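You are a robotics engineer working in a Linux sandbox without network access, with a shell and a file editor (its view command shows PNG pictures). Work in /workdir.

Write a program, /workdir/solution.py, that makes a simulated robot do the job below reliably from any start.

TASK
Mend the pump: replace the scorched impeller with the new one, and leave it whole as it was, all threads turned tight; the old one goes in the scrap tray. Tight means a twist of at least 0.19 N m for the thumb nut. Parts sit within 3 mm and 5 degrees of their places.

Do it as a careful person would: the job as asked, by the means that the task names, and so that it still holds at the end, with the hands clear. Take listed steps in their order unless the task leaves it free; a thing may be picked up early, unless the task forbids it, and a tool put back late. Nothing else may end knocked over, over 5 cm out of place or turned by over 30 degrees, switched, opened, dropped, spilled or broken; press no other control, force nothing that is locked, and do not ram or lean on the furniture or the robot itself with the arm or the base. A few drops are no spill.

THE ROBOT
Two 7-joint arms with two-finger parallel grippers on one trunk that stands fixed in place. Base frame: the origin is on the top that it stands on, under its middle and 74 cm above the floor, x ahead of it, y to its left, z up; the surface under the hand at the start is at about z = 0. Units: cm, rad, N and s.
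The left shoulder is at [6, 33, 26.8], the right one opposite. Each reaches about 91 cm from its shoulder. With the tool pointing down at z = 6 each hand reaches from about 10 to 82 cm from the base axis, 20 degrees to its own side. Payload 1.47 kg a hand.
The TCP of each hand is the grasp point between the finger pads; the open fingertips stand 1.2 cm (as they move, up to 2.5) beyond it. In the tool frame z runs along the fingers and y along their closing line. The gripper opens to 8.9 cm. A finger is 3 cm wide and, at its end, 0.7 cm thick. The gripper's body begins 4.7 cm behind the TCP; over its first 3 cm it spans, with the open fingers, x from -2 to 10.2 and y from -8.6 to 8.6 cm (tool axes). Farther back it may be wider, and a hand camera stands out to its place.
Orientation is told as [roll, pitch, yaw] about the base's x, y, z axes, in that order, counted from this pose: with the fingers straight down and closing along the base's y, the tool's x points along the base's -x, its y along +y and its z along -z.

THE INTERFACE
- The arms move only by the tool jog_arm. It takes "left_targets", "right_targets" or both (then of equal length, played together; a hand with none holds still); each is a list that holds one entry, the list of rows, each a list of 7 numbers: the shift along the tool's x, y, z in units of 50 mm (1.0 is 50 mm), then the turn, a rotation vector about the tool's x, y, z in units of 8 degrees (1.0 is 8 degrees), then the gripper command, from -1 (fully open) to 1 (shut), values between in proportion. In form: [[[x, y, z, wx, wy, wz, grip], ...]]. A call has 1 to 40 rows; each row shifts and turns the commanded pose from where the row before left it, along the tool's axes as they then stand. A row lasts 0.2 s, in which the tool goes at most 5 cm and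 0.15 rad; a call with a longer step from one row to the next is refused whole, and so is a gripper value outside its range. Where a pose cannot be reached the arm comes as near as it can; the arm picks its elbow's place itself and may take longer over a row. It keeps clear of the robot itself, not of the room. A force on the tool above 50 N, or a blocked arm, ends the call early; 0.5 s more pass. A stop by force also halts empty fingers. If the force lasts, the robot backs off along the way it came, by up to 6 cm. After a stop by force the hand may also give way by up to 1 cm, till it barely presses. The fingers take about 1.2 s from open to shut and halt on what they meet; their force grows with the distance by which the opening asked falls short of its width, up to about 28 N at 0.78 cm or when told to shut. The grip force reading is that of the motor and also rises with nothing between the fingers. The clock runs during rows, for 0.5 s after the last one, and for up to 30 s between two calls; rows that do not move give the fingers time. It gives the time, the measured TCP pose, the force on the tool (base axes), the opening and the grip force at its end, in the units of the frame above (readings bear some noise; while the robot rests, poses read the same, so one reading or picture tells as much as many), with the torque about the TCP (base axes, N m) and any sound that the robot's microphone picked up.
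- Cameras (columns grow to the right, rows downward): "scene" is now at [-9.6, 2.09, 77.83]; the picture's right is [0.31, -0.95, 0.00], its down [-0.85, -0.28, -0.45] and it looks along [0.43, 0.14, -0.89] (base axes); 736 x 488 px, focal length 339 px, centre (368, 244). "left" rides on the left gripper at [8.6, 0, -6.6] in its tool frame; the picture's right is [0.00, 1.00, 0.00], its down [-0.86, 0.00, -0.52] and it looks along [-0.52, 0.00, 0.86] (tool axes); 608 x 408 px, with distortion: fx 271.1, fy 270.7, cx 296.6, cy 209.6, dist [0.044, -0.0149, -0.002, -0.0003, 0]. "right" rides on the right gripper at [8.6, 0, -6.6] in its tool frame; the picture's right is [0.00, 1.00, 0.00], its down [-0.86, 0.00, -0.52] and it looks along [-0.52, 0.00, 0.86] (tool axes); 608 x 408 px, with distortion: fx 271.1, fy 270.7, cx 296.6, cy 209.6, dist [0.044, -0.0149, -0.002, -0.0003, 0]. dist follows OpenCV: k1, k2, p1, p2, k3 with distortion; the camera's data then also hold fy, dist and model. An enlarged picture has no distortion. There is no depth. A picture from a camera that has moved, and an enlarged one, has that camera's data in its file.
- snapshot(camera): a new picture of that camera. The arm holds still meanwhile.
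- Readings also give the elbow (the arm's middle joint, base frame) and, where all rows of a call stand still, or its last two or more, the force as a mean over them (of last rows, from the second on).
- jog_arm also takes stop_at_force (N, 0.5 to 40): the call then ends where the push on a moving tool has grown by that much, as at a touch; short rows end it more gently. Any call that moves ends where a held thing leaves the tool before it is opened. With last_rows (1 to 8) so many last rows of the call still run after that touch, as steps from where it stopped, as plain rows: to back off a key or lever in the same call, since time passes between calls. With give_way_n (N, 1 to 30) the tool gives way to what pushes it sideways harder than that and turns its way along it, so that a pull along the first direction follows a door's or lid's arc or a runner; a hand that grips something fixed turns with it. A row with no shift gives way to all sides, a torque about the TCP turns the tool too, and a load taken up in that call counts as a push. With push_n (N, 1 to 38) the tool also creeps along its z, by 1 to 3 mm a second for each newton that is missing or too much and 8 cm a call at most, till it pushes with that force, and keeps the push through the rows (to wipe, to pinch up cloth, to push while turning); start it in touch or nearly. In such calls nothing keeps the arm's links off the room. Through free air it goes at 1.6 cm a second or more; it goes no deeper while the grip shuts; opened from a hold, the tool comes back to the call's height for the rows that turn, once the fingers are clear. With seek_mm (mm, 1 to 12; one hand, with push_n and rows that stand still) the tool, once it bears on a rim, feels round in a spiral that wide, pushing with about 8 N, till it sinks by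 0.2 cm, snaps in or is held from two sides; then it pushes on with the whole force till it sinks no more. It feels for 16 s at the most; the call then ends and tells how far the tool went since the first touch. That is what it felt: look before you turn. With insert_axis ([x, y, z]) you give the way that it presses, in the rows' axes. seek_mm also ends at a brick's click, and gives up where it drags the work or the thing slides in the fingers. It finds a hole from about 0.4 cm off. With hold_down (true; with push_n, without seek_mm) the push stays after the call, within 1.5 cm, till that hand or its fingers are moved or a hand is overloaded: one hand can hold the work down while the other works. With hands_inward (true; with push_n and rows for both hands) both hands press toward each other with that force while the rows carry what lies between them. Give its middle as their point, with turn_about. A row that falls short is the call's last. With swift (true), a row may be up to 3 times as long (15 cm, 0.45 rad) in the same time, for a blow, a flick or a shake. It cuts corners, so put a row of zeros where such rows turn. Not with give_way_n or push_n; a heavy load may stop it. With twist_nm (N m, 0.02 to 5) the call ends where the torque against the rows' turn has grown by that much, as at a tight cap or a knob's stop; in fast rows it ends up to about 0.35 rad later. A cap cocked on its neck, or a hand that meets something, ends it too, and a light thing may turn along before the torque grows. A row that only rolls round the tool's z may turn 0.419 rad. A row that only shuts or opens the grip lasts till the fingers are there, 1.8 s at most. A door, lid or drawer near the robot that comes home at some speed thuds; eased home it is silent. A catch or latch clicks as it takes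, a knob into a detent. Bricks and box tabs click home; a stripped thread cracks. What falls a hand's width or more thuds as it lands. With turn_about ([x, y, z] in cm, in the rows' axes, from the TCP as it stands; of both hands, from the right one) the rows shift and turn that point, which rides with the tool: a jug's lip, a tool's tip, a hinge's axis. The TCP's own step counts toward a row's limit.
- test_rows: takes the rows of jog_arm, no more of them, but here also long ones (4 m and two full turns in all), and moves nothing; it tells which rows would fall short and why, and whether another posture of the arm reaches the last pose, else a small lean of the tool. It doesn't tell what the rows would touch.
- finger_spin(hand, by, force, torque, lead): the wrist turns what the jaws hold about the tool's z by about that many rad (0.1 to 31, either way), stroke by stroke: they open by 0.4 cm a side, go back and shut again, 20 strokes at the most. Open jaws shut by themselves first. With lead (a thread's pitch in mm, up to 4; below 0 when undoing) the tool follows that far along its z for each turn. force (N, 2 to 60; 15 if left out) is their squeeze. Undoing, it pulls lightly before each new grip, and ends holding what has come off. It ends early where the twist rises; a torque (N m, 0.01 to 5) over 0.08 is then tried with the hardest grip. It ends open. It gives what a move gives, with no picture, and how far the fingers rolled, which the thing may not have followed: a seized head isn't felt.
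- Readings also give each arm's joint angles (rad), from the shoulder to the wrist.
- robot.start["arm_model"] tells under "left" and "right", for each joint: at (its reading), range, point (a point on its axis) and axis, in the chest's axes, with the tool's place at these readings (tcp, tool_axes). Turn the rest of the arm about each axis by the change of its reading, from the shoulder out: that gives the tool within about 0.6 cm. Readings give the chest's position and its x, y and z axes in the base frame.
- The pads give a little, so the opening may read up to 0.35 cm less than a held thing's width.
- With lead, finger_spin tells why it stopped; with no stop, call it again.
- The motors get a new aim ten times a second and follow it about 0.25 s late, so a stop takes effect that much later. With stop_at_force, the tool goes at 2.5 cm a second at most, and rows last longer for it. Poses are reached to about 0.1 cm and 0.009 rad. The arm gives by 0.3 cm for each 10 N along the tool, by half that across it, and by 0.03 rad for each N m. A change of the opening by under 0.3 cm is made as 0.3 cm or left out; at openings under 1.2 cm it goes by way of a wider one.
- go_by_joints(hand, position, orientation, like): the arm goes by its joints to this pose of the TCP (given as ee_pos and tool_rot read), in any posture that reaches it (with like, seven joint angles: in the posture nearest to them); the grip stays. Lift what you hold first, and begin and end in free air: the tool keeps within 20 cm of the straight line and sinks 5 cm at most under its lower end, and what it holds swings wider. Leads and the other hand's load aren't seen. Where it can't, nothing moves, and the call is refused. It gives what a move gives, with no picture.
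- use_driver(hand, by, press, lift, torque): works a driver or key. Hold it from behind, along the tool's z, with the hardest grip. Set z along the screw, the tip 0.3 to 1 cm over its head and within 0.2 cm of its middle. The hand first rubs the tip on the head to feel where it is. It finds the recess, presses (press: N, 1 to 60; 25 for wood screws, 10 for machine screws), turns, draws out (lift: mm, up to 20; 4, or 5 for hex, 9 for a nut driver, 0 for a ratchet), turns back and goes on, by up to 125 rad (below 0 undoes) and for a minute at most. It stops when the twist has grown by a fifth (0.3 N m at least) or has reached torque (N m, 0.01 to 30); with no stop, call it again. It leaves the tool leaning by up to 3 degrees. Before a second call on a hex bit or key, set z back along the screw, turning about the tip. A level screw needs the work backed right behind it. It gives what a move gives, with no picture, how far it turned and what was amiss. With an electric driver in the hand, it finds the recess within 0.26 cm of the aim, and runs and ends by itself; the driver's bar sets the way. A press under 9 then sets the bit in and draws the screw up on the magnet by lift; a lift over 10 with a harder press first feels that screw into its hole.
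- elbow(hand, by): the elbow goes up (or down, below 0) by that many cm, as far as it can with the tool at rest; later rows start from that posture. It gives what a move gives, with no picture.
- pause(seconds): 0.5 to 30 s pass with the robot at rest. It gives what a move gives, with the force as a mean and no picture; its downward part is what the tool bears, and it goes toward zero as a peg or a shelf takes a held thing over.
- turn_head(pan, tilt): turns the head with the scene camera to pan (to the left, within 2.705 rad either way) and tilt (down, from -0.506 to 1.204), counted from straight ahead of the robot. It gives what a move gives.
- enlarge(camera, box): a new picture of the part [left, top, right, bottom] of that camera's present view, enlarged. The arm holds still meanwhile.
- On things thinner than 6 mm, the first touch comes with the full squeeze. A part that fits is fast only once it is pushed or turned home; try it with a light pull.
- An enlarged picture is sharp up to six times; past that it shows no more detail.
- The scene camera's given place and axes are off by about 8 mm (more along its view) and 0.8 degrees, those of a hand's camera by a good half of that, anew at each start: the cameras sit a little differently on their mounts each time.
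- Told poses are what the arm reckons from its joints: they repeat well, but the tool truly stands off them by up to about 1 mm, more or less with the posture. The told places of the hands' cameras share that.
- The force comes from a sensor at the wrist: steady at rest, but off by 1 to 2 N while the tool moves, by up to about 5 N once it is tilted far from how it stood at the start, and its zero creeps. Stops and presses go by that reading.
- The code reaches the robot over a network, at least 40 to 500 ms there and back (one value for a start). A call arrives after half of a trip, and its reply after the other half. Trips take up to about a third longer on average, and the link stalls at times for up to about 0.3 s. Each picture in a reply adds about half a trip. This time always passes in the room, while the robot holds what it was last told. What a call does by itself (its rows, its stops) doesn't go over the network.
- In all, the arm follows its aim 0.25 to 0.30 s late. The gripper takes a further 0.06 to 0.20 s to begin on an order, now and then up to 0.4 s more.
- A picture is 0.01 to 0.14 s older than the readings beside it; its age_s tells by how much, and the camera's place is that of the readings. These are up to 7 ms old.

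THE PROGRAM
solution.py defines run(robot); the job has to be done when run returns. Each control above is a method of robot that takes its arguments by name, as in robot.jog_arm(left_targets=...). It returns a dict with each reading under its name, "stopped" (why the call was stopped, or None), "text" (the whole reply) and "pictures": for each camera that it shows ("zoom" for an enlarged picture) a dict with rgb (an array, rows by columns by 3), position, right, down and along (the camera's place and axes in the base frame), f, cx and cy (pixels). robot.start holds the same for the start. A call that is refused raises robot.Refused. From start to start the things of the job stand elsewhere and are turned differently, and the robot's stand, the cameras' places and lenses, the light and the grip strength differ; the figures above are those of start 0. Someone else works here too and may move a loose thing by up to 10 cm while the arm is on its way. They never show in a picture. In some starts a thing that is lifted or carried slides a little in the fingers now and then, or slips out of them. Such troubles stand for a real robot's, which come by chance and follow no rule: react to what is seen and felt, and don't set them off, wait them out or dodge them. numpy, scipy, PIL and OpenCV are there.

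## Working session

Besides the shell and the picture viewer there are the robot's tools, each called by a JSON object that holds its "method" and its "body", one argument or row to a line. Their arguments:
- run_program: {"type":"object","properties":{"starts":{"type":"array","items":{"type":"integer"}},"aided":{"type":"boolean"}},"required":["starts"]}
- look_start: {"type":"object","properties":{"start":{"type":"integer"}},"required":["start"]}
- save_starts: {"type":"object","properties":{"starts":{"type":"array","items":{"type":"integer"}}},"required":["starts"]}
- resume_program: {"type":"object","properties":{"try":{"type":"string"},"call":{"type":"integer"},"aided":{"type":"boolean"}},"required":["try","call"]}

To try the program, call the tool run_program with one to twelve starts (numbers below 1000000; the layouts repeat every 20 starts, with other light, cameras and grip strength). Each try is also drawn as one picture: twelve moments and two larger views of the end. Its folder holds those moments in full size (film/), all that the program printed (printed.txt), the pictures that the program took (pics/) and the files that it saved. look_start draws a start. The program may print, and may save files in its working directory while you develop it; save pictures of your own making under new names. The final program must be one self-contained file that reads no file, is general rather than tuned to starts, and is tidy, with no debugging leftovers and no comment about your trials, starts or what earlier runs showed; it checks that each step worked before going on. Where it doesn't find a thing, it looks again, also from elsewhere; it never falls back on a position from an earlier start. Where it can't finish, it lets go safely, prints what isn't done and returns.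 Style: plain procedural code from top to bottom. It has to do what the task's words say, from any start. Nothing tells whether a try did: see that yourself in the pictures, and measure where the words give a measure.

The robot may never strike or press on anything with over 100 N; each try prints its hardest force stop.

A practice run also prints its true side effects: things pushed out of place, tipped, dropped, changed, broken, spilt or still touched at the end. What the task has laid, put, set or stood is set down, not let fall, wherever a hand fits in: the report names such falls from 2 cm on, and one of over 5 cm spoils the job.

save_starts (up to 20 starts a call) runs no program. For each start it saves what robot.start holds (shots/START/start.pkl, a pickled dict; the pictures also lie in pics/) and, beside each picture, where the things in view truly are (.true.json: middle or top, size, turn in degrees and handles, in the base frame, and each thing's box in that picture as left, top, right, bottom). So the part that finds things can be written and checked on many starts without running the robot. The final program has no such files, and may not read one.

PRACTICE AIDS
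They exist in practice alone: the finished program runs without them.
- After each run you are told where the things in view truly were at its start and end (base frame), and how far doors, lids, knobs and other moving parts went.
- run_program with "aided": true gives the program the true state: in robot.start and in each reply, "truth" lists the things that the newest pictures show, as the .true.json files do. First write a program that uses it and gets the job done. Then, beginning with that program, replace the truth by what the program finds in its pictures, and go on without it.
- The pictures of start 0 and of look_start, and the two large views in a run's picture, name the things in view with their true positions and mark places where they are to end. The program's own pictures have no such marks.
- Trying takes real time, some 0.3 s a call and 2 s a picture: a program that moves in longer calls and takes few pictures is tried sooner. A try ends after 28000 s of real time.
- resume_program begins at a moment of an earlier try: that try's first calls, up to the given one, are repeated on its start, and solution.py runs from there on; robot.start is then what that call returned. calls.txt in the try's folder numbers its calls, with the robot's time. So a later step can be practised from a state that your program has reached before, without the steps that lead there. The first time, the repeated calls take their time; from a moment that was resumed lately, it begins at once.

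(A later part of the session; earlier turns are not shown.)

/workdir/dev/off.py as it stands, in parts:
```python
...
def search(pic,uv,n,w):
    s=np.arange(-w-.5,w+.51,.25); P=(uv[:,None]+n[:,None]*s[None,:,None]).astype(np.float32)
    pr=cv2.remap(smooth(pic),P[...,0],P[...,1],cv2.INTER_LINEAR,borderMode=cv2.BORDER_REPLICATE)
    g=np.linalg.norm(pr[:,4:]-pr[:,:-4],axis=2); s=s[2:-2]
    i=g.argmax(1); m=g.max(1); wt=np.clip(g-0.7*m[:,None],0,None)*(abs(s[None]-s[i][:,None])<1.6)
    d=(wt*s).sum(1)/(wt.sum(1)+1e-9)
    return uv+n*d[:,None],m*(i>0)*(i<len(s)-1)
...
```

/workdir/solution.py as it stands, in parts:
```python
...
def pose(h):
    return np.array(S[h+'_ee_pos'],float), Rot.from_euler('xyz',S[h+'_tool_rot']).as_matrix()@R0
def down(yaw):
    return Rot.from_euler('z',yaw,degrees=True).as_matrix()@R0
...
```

View /tmp/a.png

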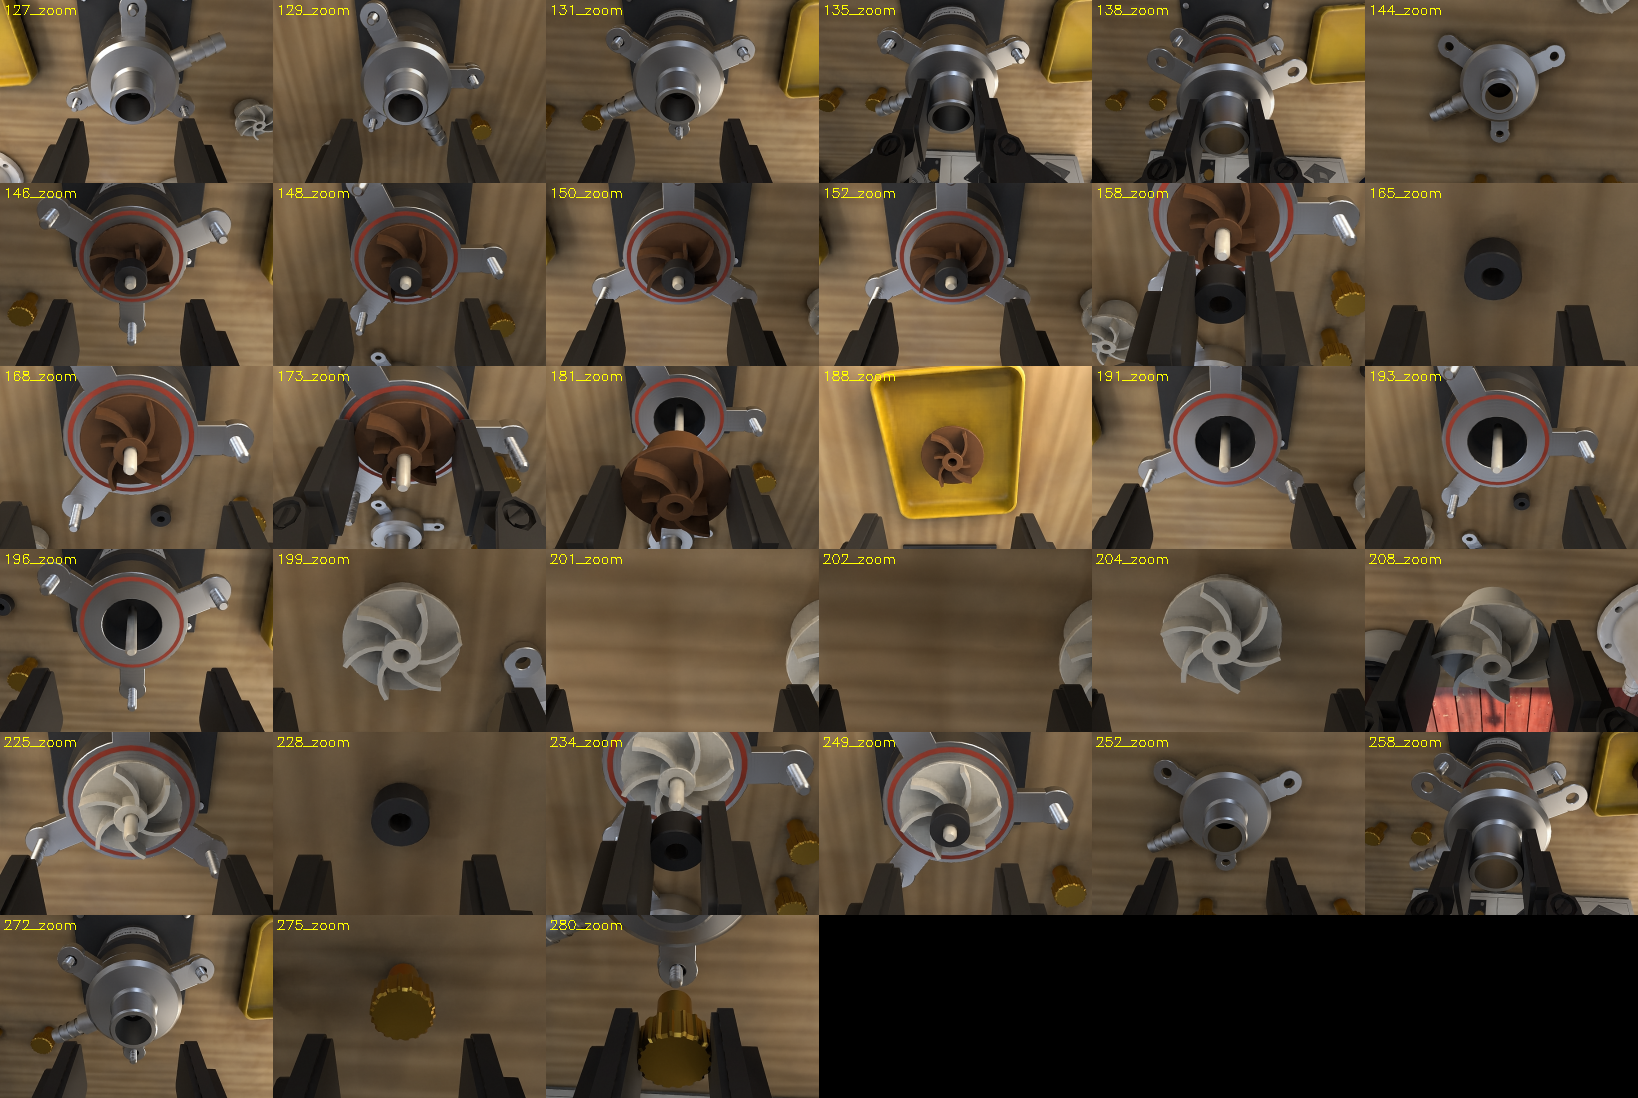

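```bash
cd /workdir; cat dev/e6.py | head -50; echo ----; cat dev/e9.py | head -60; echo; tail -40 runs/011_start2/printed.txt | cut -c1-190
```

```text
def run(robot):
    note(robot.start)
    h='right'; GRIP[h]=1
    p,R=pose(h); move(robot,h,p+[0,0,3],step=1)
    move(robot,h,[26.3,12.7,21],0)
    setdown(robot,h,38,-10,4.75,3.8)
    N=[25.5,3.73]
    move(robot,h,[*N,18],-100)
    move(robot,h,[*N,18],-200)
    move(robot,h,[*N,18],-275); st(h)
    move(robot,h,[*N,14.25],-275,step=1,stop_at_force=5); st(h)
    o=w2g(3.5)
    for k in range(10):
        r=jog(robot,h,[[0,0,0,0,0,0,1]]+roll_rows(-5.7,1)); st(h,'   full'); extra(r)
        z0=pose(h)[0][2]
        r=jog(robot,h,[[0,0,-0.02,0,0,0,1]]*3+[[0,0,0,0,0,0,1]]*2,stop_at_force=4); st(h,'   pull')
        if not r['stopped'] and S[h+'_wrist_force'][2]>-2.5: break
        dz=pose(h)[0][2]-(14.25+0.073*(k+1))
        r=jog(robot,h,[[0,0,dz/5,0,0,0,1],[0,0,0,0,0,0,o]]+roll_rows(5.7,o))
    print('strokes',k+1); GRIP[h]=1
    p,R=pose(h); move(robot,h,p+[0,0,3],step=1); st(h)
    move(robot,h,[*N,21],0)
    setdown(robot,h,38,-17,4.75,4.5)
    C=np.array([28.5,8,0])
    for yaw in (-180,-90,0):
        move(robot,h,C+[0,0,19],yaw); zoom_at(robot,h,C+[0,0,11],14)
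    move(robot,h,C+[0,0,14.1],0,step=1,stop_at_force=5); st(h)
    grip(robot,h,0); st(h,'cover')
    zoom_at(robot,h,C+[0,0,11],14)
    r=move(robot,h,C+[0,0,15],step=0.2,stop_at_force=20); st(h,'lift');extra(r)
    r=move(robot,h,C+[0,0,19],step=0.5,stop_at_force=20); st(h,'lift');extra(r)
    zoom_at(robot,h,C+[0,0,13],16); truth()
    setdown(robot,h,27,-15,5.1,4.5)
    zoom_at(robot,h,[27,-15,2],16); truth()
    for yaw in (0,-90,-180):
        move(robot,h,C+[0,0,17],yaw); zoom_at(robot,h,C+[0,0,10],11)
    truth()
----
def run(robot):
    note(robot.start)
    h='right'; GRIP[h]=1; o=w2g(3.5)
    jog(robot,h,[[0,0,0.02,0,0,0,1]]); st(h,'press')
    jog(robot,h,roll_rows(-1.1,1)); st(h,'back')
    z=14.8
    for k in range(9):
        r=jog(robot,h,roll_rows(5.7,1),twist_nm=0.08); st(h,'   full'); extra(r)
        if r['stopped']: break
        if k==0:
            r=jog(robot,h,[[0,0,-0.06,0,0,0,1]]+[[0,0,0,0,0,0,1]]*2); st(h,'   pull')
            r=jog(robot,h,[[0,0,0.06,0,0,0,1]])
        r=jog(robot,h,[[0,0,0,0,0,0,o],[0,0,0.073/5,0,0,0,o]]+roll_rows(-5.7,o)+[[0,0,0,0,0,0,1]])
    note(robot.snapshot(camera=h)); truth(['nut'])
    r=jog(robot,h,[[0,0,0,0,0,0,o]]+roll_rows(-1-j7(h),o)+[[0,0,0,0,0,0,1]]); st(h,'regrip')
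    for k in range(16):
        r=jog(robot,h,roll_rows(0.06,1)+[[0,0,0,0,0,0,1]]); st(h,'step'); extra(r)
    note(robot.snapshot(camera=h)); truth(['nut'])

press t 705.4 p [33.72, 7.98, 14.84] r [0.0, 0.0, -0.001] F [-0.8, -2.0, 3.0] T [0.12, -0.06, 0.0] w 2.48 g 28.0 j7 -1.677
back t 706.6 p [33.67, 7.95, 14.79] r [-0.002, 0.002, 1.091] F [-0.7, -1.0, 0.5] T [0.08, -0.11, -0.21] w 2.48 g 27.6 j7 -2.651
   full t 711.3 p [33.7, 7.95, 14.74] r [-0.002, 0.004, 1.676] F [0.8, -3.2, -0.7] T [0.15, -0.08, 0.02] w 2.48 g 27.4 j7 2.552
   pull t 712.5 p [33.7, 7.95, 14.74] r [-0.002, 0.004, 1.677] F [1.8, -2.0, -6.1] T [0.16, -0.12, -0.02] w 2.48 g 27.5 j7 2.552
   full t 723.3 p [33.71, 7.95, 14.59] r [-0.003, -0.005, 1.677] F [2.2, 1.7, 0.3] T [0.11, -0.14, -0.01] w 2.48 g 28.3 j7 2.546
   full t 731.9 p [33.7, 7.91, 14.63] r [-0.004, -0.002, 1.672] F [2.2, -2.1, 0.5] T [0.25, -0.09, 0.02] w 2.52 g 27.4 j7 2.55
   full t 741.5 p [33.69, 7.96, 14.61] r [-0.004, 0.0, 1.676] F [2.8, 0.6, 0.4] T [0.09, -0.03, 0.01] w 2.52 g 28.0 j7 2.553
   full t 750.4 p [33.71, 7.93, 14.48] r [-0.002, 0.0, 1.672] F [3.2, -1.3, 0.7] T [0.1, -0.08, 0.03] w 2.56 g 28.0 j7 2.55
   full t 759.4 p [33.7, 7.97, 14.44] r [-0.003, -0.002, 1.672] F [3.7, 0.6, 0.6] T [0.07, -0.03, 0.03] w 2.56 g 27.9 j7 2.55
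STOPPED stopped in row 11 (right hand): the torque grew by the amount asked; the commanded pose is now the measured one
   full t 768.6 p [33.59, 7.89, 14.34] r [0.005, 0.002, -2.469] F [-2.0, -2.5, 1.6] T [0.09, -0.11, -0.01] w 2.48 g 27.9 j7 0.466
   >> stopped in row 11 (right hand): the torque grew by the amount asked; the commanded pose is now the measured one
   truth thumb nut [33.7, 8.0, 11.3] 98.0 0
   truth thumb nut [38.0, -9.9, 1.7] 9.0 0
   truth thumb nut [37.9, -17.0, 1.7] -18.0 0
regrip t 771.5 p [33.67, 8.0, 14.33] r [0.005, -0.005, -1.002] F [-0.7, -0.6, 0.8] T [0.05, -0.03, 0.0] w 2.52 g 27.7 j7 -0.908
step t 772.5 p [33.68, 8.0, 14.33] r [0.005, -0.005, -1.061] F [-0.9, -2.2, 2.6] T [0.06, 0.18, 0.07] w 2.52 g 28.1 j7 -0.853
step t 773.5 p [33.68, 8.0, 14.33] r [0.003, -0.005, -1.117] F [-0.7, -0.4, 1.0] T [0.02, -0.09, 0.09] w 2.52 g 27.7 j7 -0.801
step t 774.6 p [33.68, 7.99, 14.33] r [0.005, 0.002, -1.173] F [-0.2, -0.9, 0.7] T [0.14, 0.02, 0.22] w 2.52 g 27.4 j7 -0.757
step t 775.6 p [33.68, 7.99, 14.33] r [0.005, 0.0, -1.231] F [0.0, -0.7, 0.4] T [0.0, -0.07, 0.2] w 2.52 g 27.8 j7 -0.703
step t 776.6 p [33.69, 7.99, 14.33] r [0.005, 0.0, -1.288] F [-0.6, -0.7, 1.0] T [0.08, 0.01, 0.31] w 2.52 g 27.8 j7 -0.649
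step t 777.6 p [33.69, 7.99, 14.32] r [0.005, 0.0, -1.351] F [-0.8, -0.9, 1.1] T [0.1, -0.15, 0.34] w 2.52 g 28.2 j7 -0.592
step t 778.6 p [33.69, 8.02, 14.32] r [0.005, 0.004, -1.416] F [0.5, 1.9, 0.6] T [0.13, -0.06, 0.31] w 2.56 g 27.9 j7 -0.532
step t 779.6 p [33.7, 7.96, 14.32] r [0.005, 0.004, -1.475] F [-0.6, 0.0, 0.6] T [0.06, -0.07, 0.2] w 2.56 g 28.5 j7 -0.48
step t 780.6 p [33.7, 7.95, 14.32] r [0.004, 0.002, -1.536] F [-0.5, -0.3, 0.7] T [0.11, -0.13, 0.2] w 2.56 g 27.8 j7 -0.424
step t 781.6 p [33.7, 7.97, 14.32] r [0.003, 0.002, -1.598] F [-0.2, -0.5, 0.6] T [0.1, 0.03, 0.12] w 2.52 g 27.6 j7 -0.365
step t 782.6 p [33.7, 7.97, 14.31] r [0.002, 0.002, -1.662] F [-0.2, -0.6, 0.9] T [0.06, 0.09, 0.05] w 2.52 g 27.9 j7 -0.305
step t 783.6 p [33.71, 7.98, 14.31] r [0.002, 0.002, -1.714] F [-0.2, 0.0, 0.6] T [0.03, -0.13, 0.2] w 2.48 g 28.1 j7 -0.255
step t 784.6 p [33.71, 8.0, 14.31] r [0.002, 0.002, -1.768] F [0.2, -0.3, 0.8] T [0.14, 0.07, 0.31] w 2.48 g 27.6 j7 -0.202
step t 785.7 p [33.71, 8.01, 14.31] r [0.002, 0.004, -1.827] F [0.1, 2.0, 0.5] T [0.09, -0.08, 0.32] w 2.52 g 27.6 j7 -0.148
step t 786.7 p [33.7, 7.96, 14.31] r [0.002, 0.004, -1.894] F [-0.8, -0.2, 0.3] T [0.07, -0.12, 0.25] w 2.52 g 27.8 j7 -0.089
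step t 787.7 p [33.7, 7.96, 14.31] r [0.002, 0.003, -1.951] F [-0.9, -0.5, 0.6] T [0.07, -0.13, 0.28] w 2.56 g 28.0 j7 -0.033
   truth thumb nut [33.7, 8.0, 11.3] 80.0 0
   truth thumb nut [38.0, -9.9, 1.7] 9.0 0
   truth thumb nut [37.9, -17.0, 1.7] -18.0 0
```

```bash
mkdir -p /workdir/dev/src; cd /workdir/dev/src; cat > 20_motion.py <<'E'
# ---------------------------------------------------------------- moving the arms

def call(job, control, **arguments):
    job.now = getattr(job.robot, control)(**arguments)
    return job.now


def wrap(angle):
    return (angle + 180) % 360 - 180


def heading(yaw):
    return np.array([math.cos(math.radians(yaw)), math.sin(math.radians(yaw)), 0.0])


def at_height(point, z):
    return np.array([point[0], point[1], z], float)


def tool_axes(yaw, lean=0.0):
    """The hand's camera lies opposite to heading(yaw); a positive lean lifts it."""
    return Rotation.from_euler("yz", [lean, yaw], degrees=True).as_matrix() @ FINGERS_DOWN


def tool_angles(axes):
    """Yaw and lean, read off the closing line so that they hold at any lean."""
    yaw = math.degrees(math.atan2(-axes[0, 1], axes[1, 1]))
    return yaw, math.degrees(math.atan2(-axes[:, 2] @ heading(yaw), -axes[2, 2]))


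def measured_pose(job, hand):
    turn = Rotation.from_euler("xyz", job.now[hand + "_tool_rot"]).as_matrix()
    return np.array(job.now[hand + "_ee_pos"], float), turn @ FINGERS_DOWN


def polar(job, hand, point):
    """Distance and bearing of a point from the hand's shoulder."""
    x, y = np.asarray(point)[:2] - job.shoulder[hand]
    return math.hypot(x, y), math.degrees(math.atan2(y, x))


def swing_at(job, hand, point, yaw):
    """How far the wrist is rolled from the middle of its range at this point and yaw."""
    return wrap(yaw - polar(job, hand, point)[1] + 180)


def present_swing(job, hand):
    place, axes = job.aim[hand]
    swing = swing_at(job, hand, place, tool_angles(axes)[0])
    joint = math.degrees(job.now[hand + "_joint angles"][6]) * job.wrist_sense[hand]
    return joint + wrap(swing - joint)


def grip_command(opening):
    return float(np.clip(1 - 2 * opening / FULL_OPENING, -1, 1))


def rows_through(job, hand, poses, step=4.0, turn=0.14):
    """Rows that lead from the commanded pose through the given poses."""
    place, axes = job.aim[hand]
    grip = grip_command(job.opening[hand])
    rows = []
    for next_place, next_axes in poses:
        shift = next_place - place
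        rotation = Rotation.from_matrix(axes.T @ next_axes).as_rotvec()
        count = math.ceil(max(np.linalg.norm(shift) / step, np.linalg.norm(rotation) / turn, 1e-6))
        for _ in range(count):
            row = [*(axes.T @ shift / count / 5), *(np.degrees(rotation) / count / 8), grip]
            rows.append([float(value) for value in row])
            axes = axes @ Rotation.from_rotvec(rotation / count).as_matrix()
        place = next_place
    return rows


def jog(job, hand, rows, **options):
    """Plays rows and keeps track of the commanded pose. Gives the reason of a stop, or None."""
    for first in range(0, len(rows), 40):
        batch = rows[first:first + 40]
        stopped = call(job, "jog_arm", **{hand + "_targets": [batch]}, **options)["stopped"]
        place, axes = job.aim[hand]
        for row in batch:
            place = place + axes @ row[:3] * 5
            axes = axes @ Rotation.from_rotvec(np.array(row[3:6]) * 8, degrees=True).as_matrix()
        job.aim[hand] = place, axes
        if not stopped and np.linalg.norm(measured_pose(job, hand)[0] - place) > 0.8:
            stopped = "the arm fell short"
        if stopped:
            job.aim[hand] = measured_pose(job, hand)
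            return stopped
    return None


def still_rows(job, hand, count):
    return [[0, 0, 0, 0, 0, 0, grip_command(job.opening[hand])]] * count


def roll_rows(job, hand, angle):
    """Rows that roll the tool by that many degrees, clockwise as seen from above."""
    count = math.ceil(abs(angle) / 23.5)
    return [[0, 0, 0, 0, 0, angle / count / 8, grip_command(job.opening[hand])] for _ in range(count)]


def set_fingers(job, hand, opening):
    job.opening[hand] = opening
    jog(job, hand, still_rows(job, hand, 1))
    return job.now[hand + "_width"]


def move(job, hand, place, axes=None, step=4.0, **options):
    """Moves in a straight line."""
    axes = job.aim[hand][1] if axes is None else axes
    return jog(job, hand, rows_through(job, hand, [(np.asarray(place, float), axes)], step), **options)


def route(job, hand, place, yaw, lean=0.0, height=TRAVEL_HEIGHT):
    """Poses that lead up, round the shoulder without unwinding the wrist too far, and down."""
    start, axes = job.aim[hand]
    ends = np.array([[*polar(job, hand, start), max(start[2], height),
                      present_swing(job, hand), tool_angles(axes)[1]],
                     [*polar(job, hand, place), max(place[2], height),
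                      swing_at(job, hand, place, yaw), lean]])
    change = np.abs(ends[1] - ends[0])
    count = math.ceil(max(change[1] / 15, change[3] / 48, 1))
    poses = [(at_height(start, ends[0, 2]), axes)]
    for radius, bearing, z, swing, tilt in np.linspace(*ends, count + 1)[1:]:
        point = at_height(job.shoulder[hand], z) + radius * heading(bearing)
        poses.append((point, tool_axes(swing + bearing - 180, tilt)))
    return poses + [(np.asarray(place, float), tool_axes(yaw, lean))]


def can_reach(job, hand, poses):
    rows = rows_through(job, hand, poses, step=100, turn=2)
    return hand + " hand would fall short" not in job.robot.test_rows(**{hand + "_targets": [rows]})


def travel(job, hand, place, yaw, lean=0.0, height=TRAVEL_HEIGHT):
    return jog(job, hand, rows_through(job, hand, route(job, hand, place, yaw, lean, height)))


E
cat > 10_head.py <<'E'
import math
from types import SimpleNamespace

import cv2
import numpy as np
from scipy.optimize import least_squares
from scipy.spatial.transform import Rotation

FINGERS_DOWN = np.diag([-1.0, 1.0, -1.0])
FULL_OPENING = 8.9
TRAVEL_HEIGHT = 23.0
HANDS = ("right", "left")


E
cat > ../x1.py <<'E'
import re
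def begin(robot):
    job = SimpleNamespace(robot=robot, now=robot.start, aim={}, opening={}, shoulder={}, wrist_sense={})
    for hand in HANDS:
        model = robot.start["arm_model"][hand]
        job.aim[hand] = measured_pose(job, hand)
        job.opening[hand] = FULL_OPENING
        job.shoulder[hand] = np.array(model["point"][0][:2], float)
        job.wrist_sense[hand] = np.sign(model["axis"][6][2])
    return job
def st(job,tag,h='right'):
    S=job.now; print(tag,'t',S['time'],'p',S[h+'_ee_pos'],'F',S[h+'_wrist_force'],'w',S[h+'_width'],'g',S[h+'_finger_force'],S['stopped'] or '',[l for l in S['text'].split('\n') if re.search('sound|hear|thud',l)] or '')
def tr(job,name):
    for t in job.now.get('truth',[]):
        if t['name']==name: return t
def shot(job):
    call(job,'enlarge',camera='right',box=[150,200,450,402]); t=tr(job,'new impeller')
    if t: print('      truth',t['centre'],t.get('yaw'),t.get('tilt'),'rel',np.round(np.array(t['centre'])-job.now['right_ee_pos'],2))
    return t
def run(robot):
    job=begin(robot); h='right'
    t=tr(job,'new impeller')
    if t is None: print('hidden'); return
    I=np.array(t['centre']); C=np.array(tr(job,'pump cover')['centre'])
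    print('TRUTH',t)
    travel(job,'left',[-48,35,42],178-180-100,height=42); print('park',job.now['left_joint angles'],job.now['left_elbow'])
    call(job,'elbow',hand='left',by=30); print('elbow',job.now['left_joint angles'],job.now['left_elbow'])
    for k in range(5):
        d=C-I; yaw=math.degrees(math.atan2(d[1],d[0]))
        if abs(swing_at(job,h,I,yaw))>150: yaw+=40*np.sign(-swing_at(job,h,I,yaw))
        job.opening[h]=6.5
        travel(job,h,at_height(I,10),yaw); call(job,'snapshot',camera=h); t=tr(job,'new impeller')
        if t is None: print('LOST'); call(job,'snapshot',camera='scene'); t=tr(job,'new impeller')
        if t is None or t.get('tilt',0)>10: print('END',t); return
        if np.linalg.norm((np.array(t['centre'])-I)[:2])>0.4: print('MOVED',I,t['centre']); I=np.array(t['centre']); continue
        if move(job,h,at_height(I,4.7),step=1,stop_at_force=5): st(job,'BUMP'); move(job,h,at_height(I,10)); continue
        set_fingers(job,h,0); st(job,'grasp'); shot(job)
        ok=True
        for q in (at_height(I,8),at_height(I,23),at_height((I+[25,-10,0])/2+[3,0,0],23),at_height(I,23),at_height(I,8)):
            s=move(job,h,q); st(job,'   carry'); t=shot(job)
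            if s or job.now[h+'_width']<4: ok=False; print('SLIP'); break
        if not ok:
            job.opening[h]=8.9; travel(job,h,at_height(I,25),yaw); call(job,'snapshot',camera='scene'); t=tr(job,'new impeller'); call(job,'snapshot',camera=h); t=tr(job,'new impeller') or t; print('after',t)
            if t is None or t.get('tilt',0)>10: return
            I=np.array(t['centre']); continue
        move(job,h,at_height(I,5.6)); move(job,h,at_height(I,4.2),step=0.1,stop_at_force=2); st(job,'set'); set_fingers(job,h,6.5); move(job,h,at_height(I,10))
E
cd /workdir; cat dev/src/10_head.py dev/src/20_motion.py dev/x1.py > solution.py; python -c "import solution"
```

```text
(no output)
```

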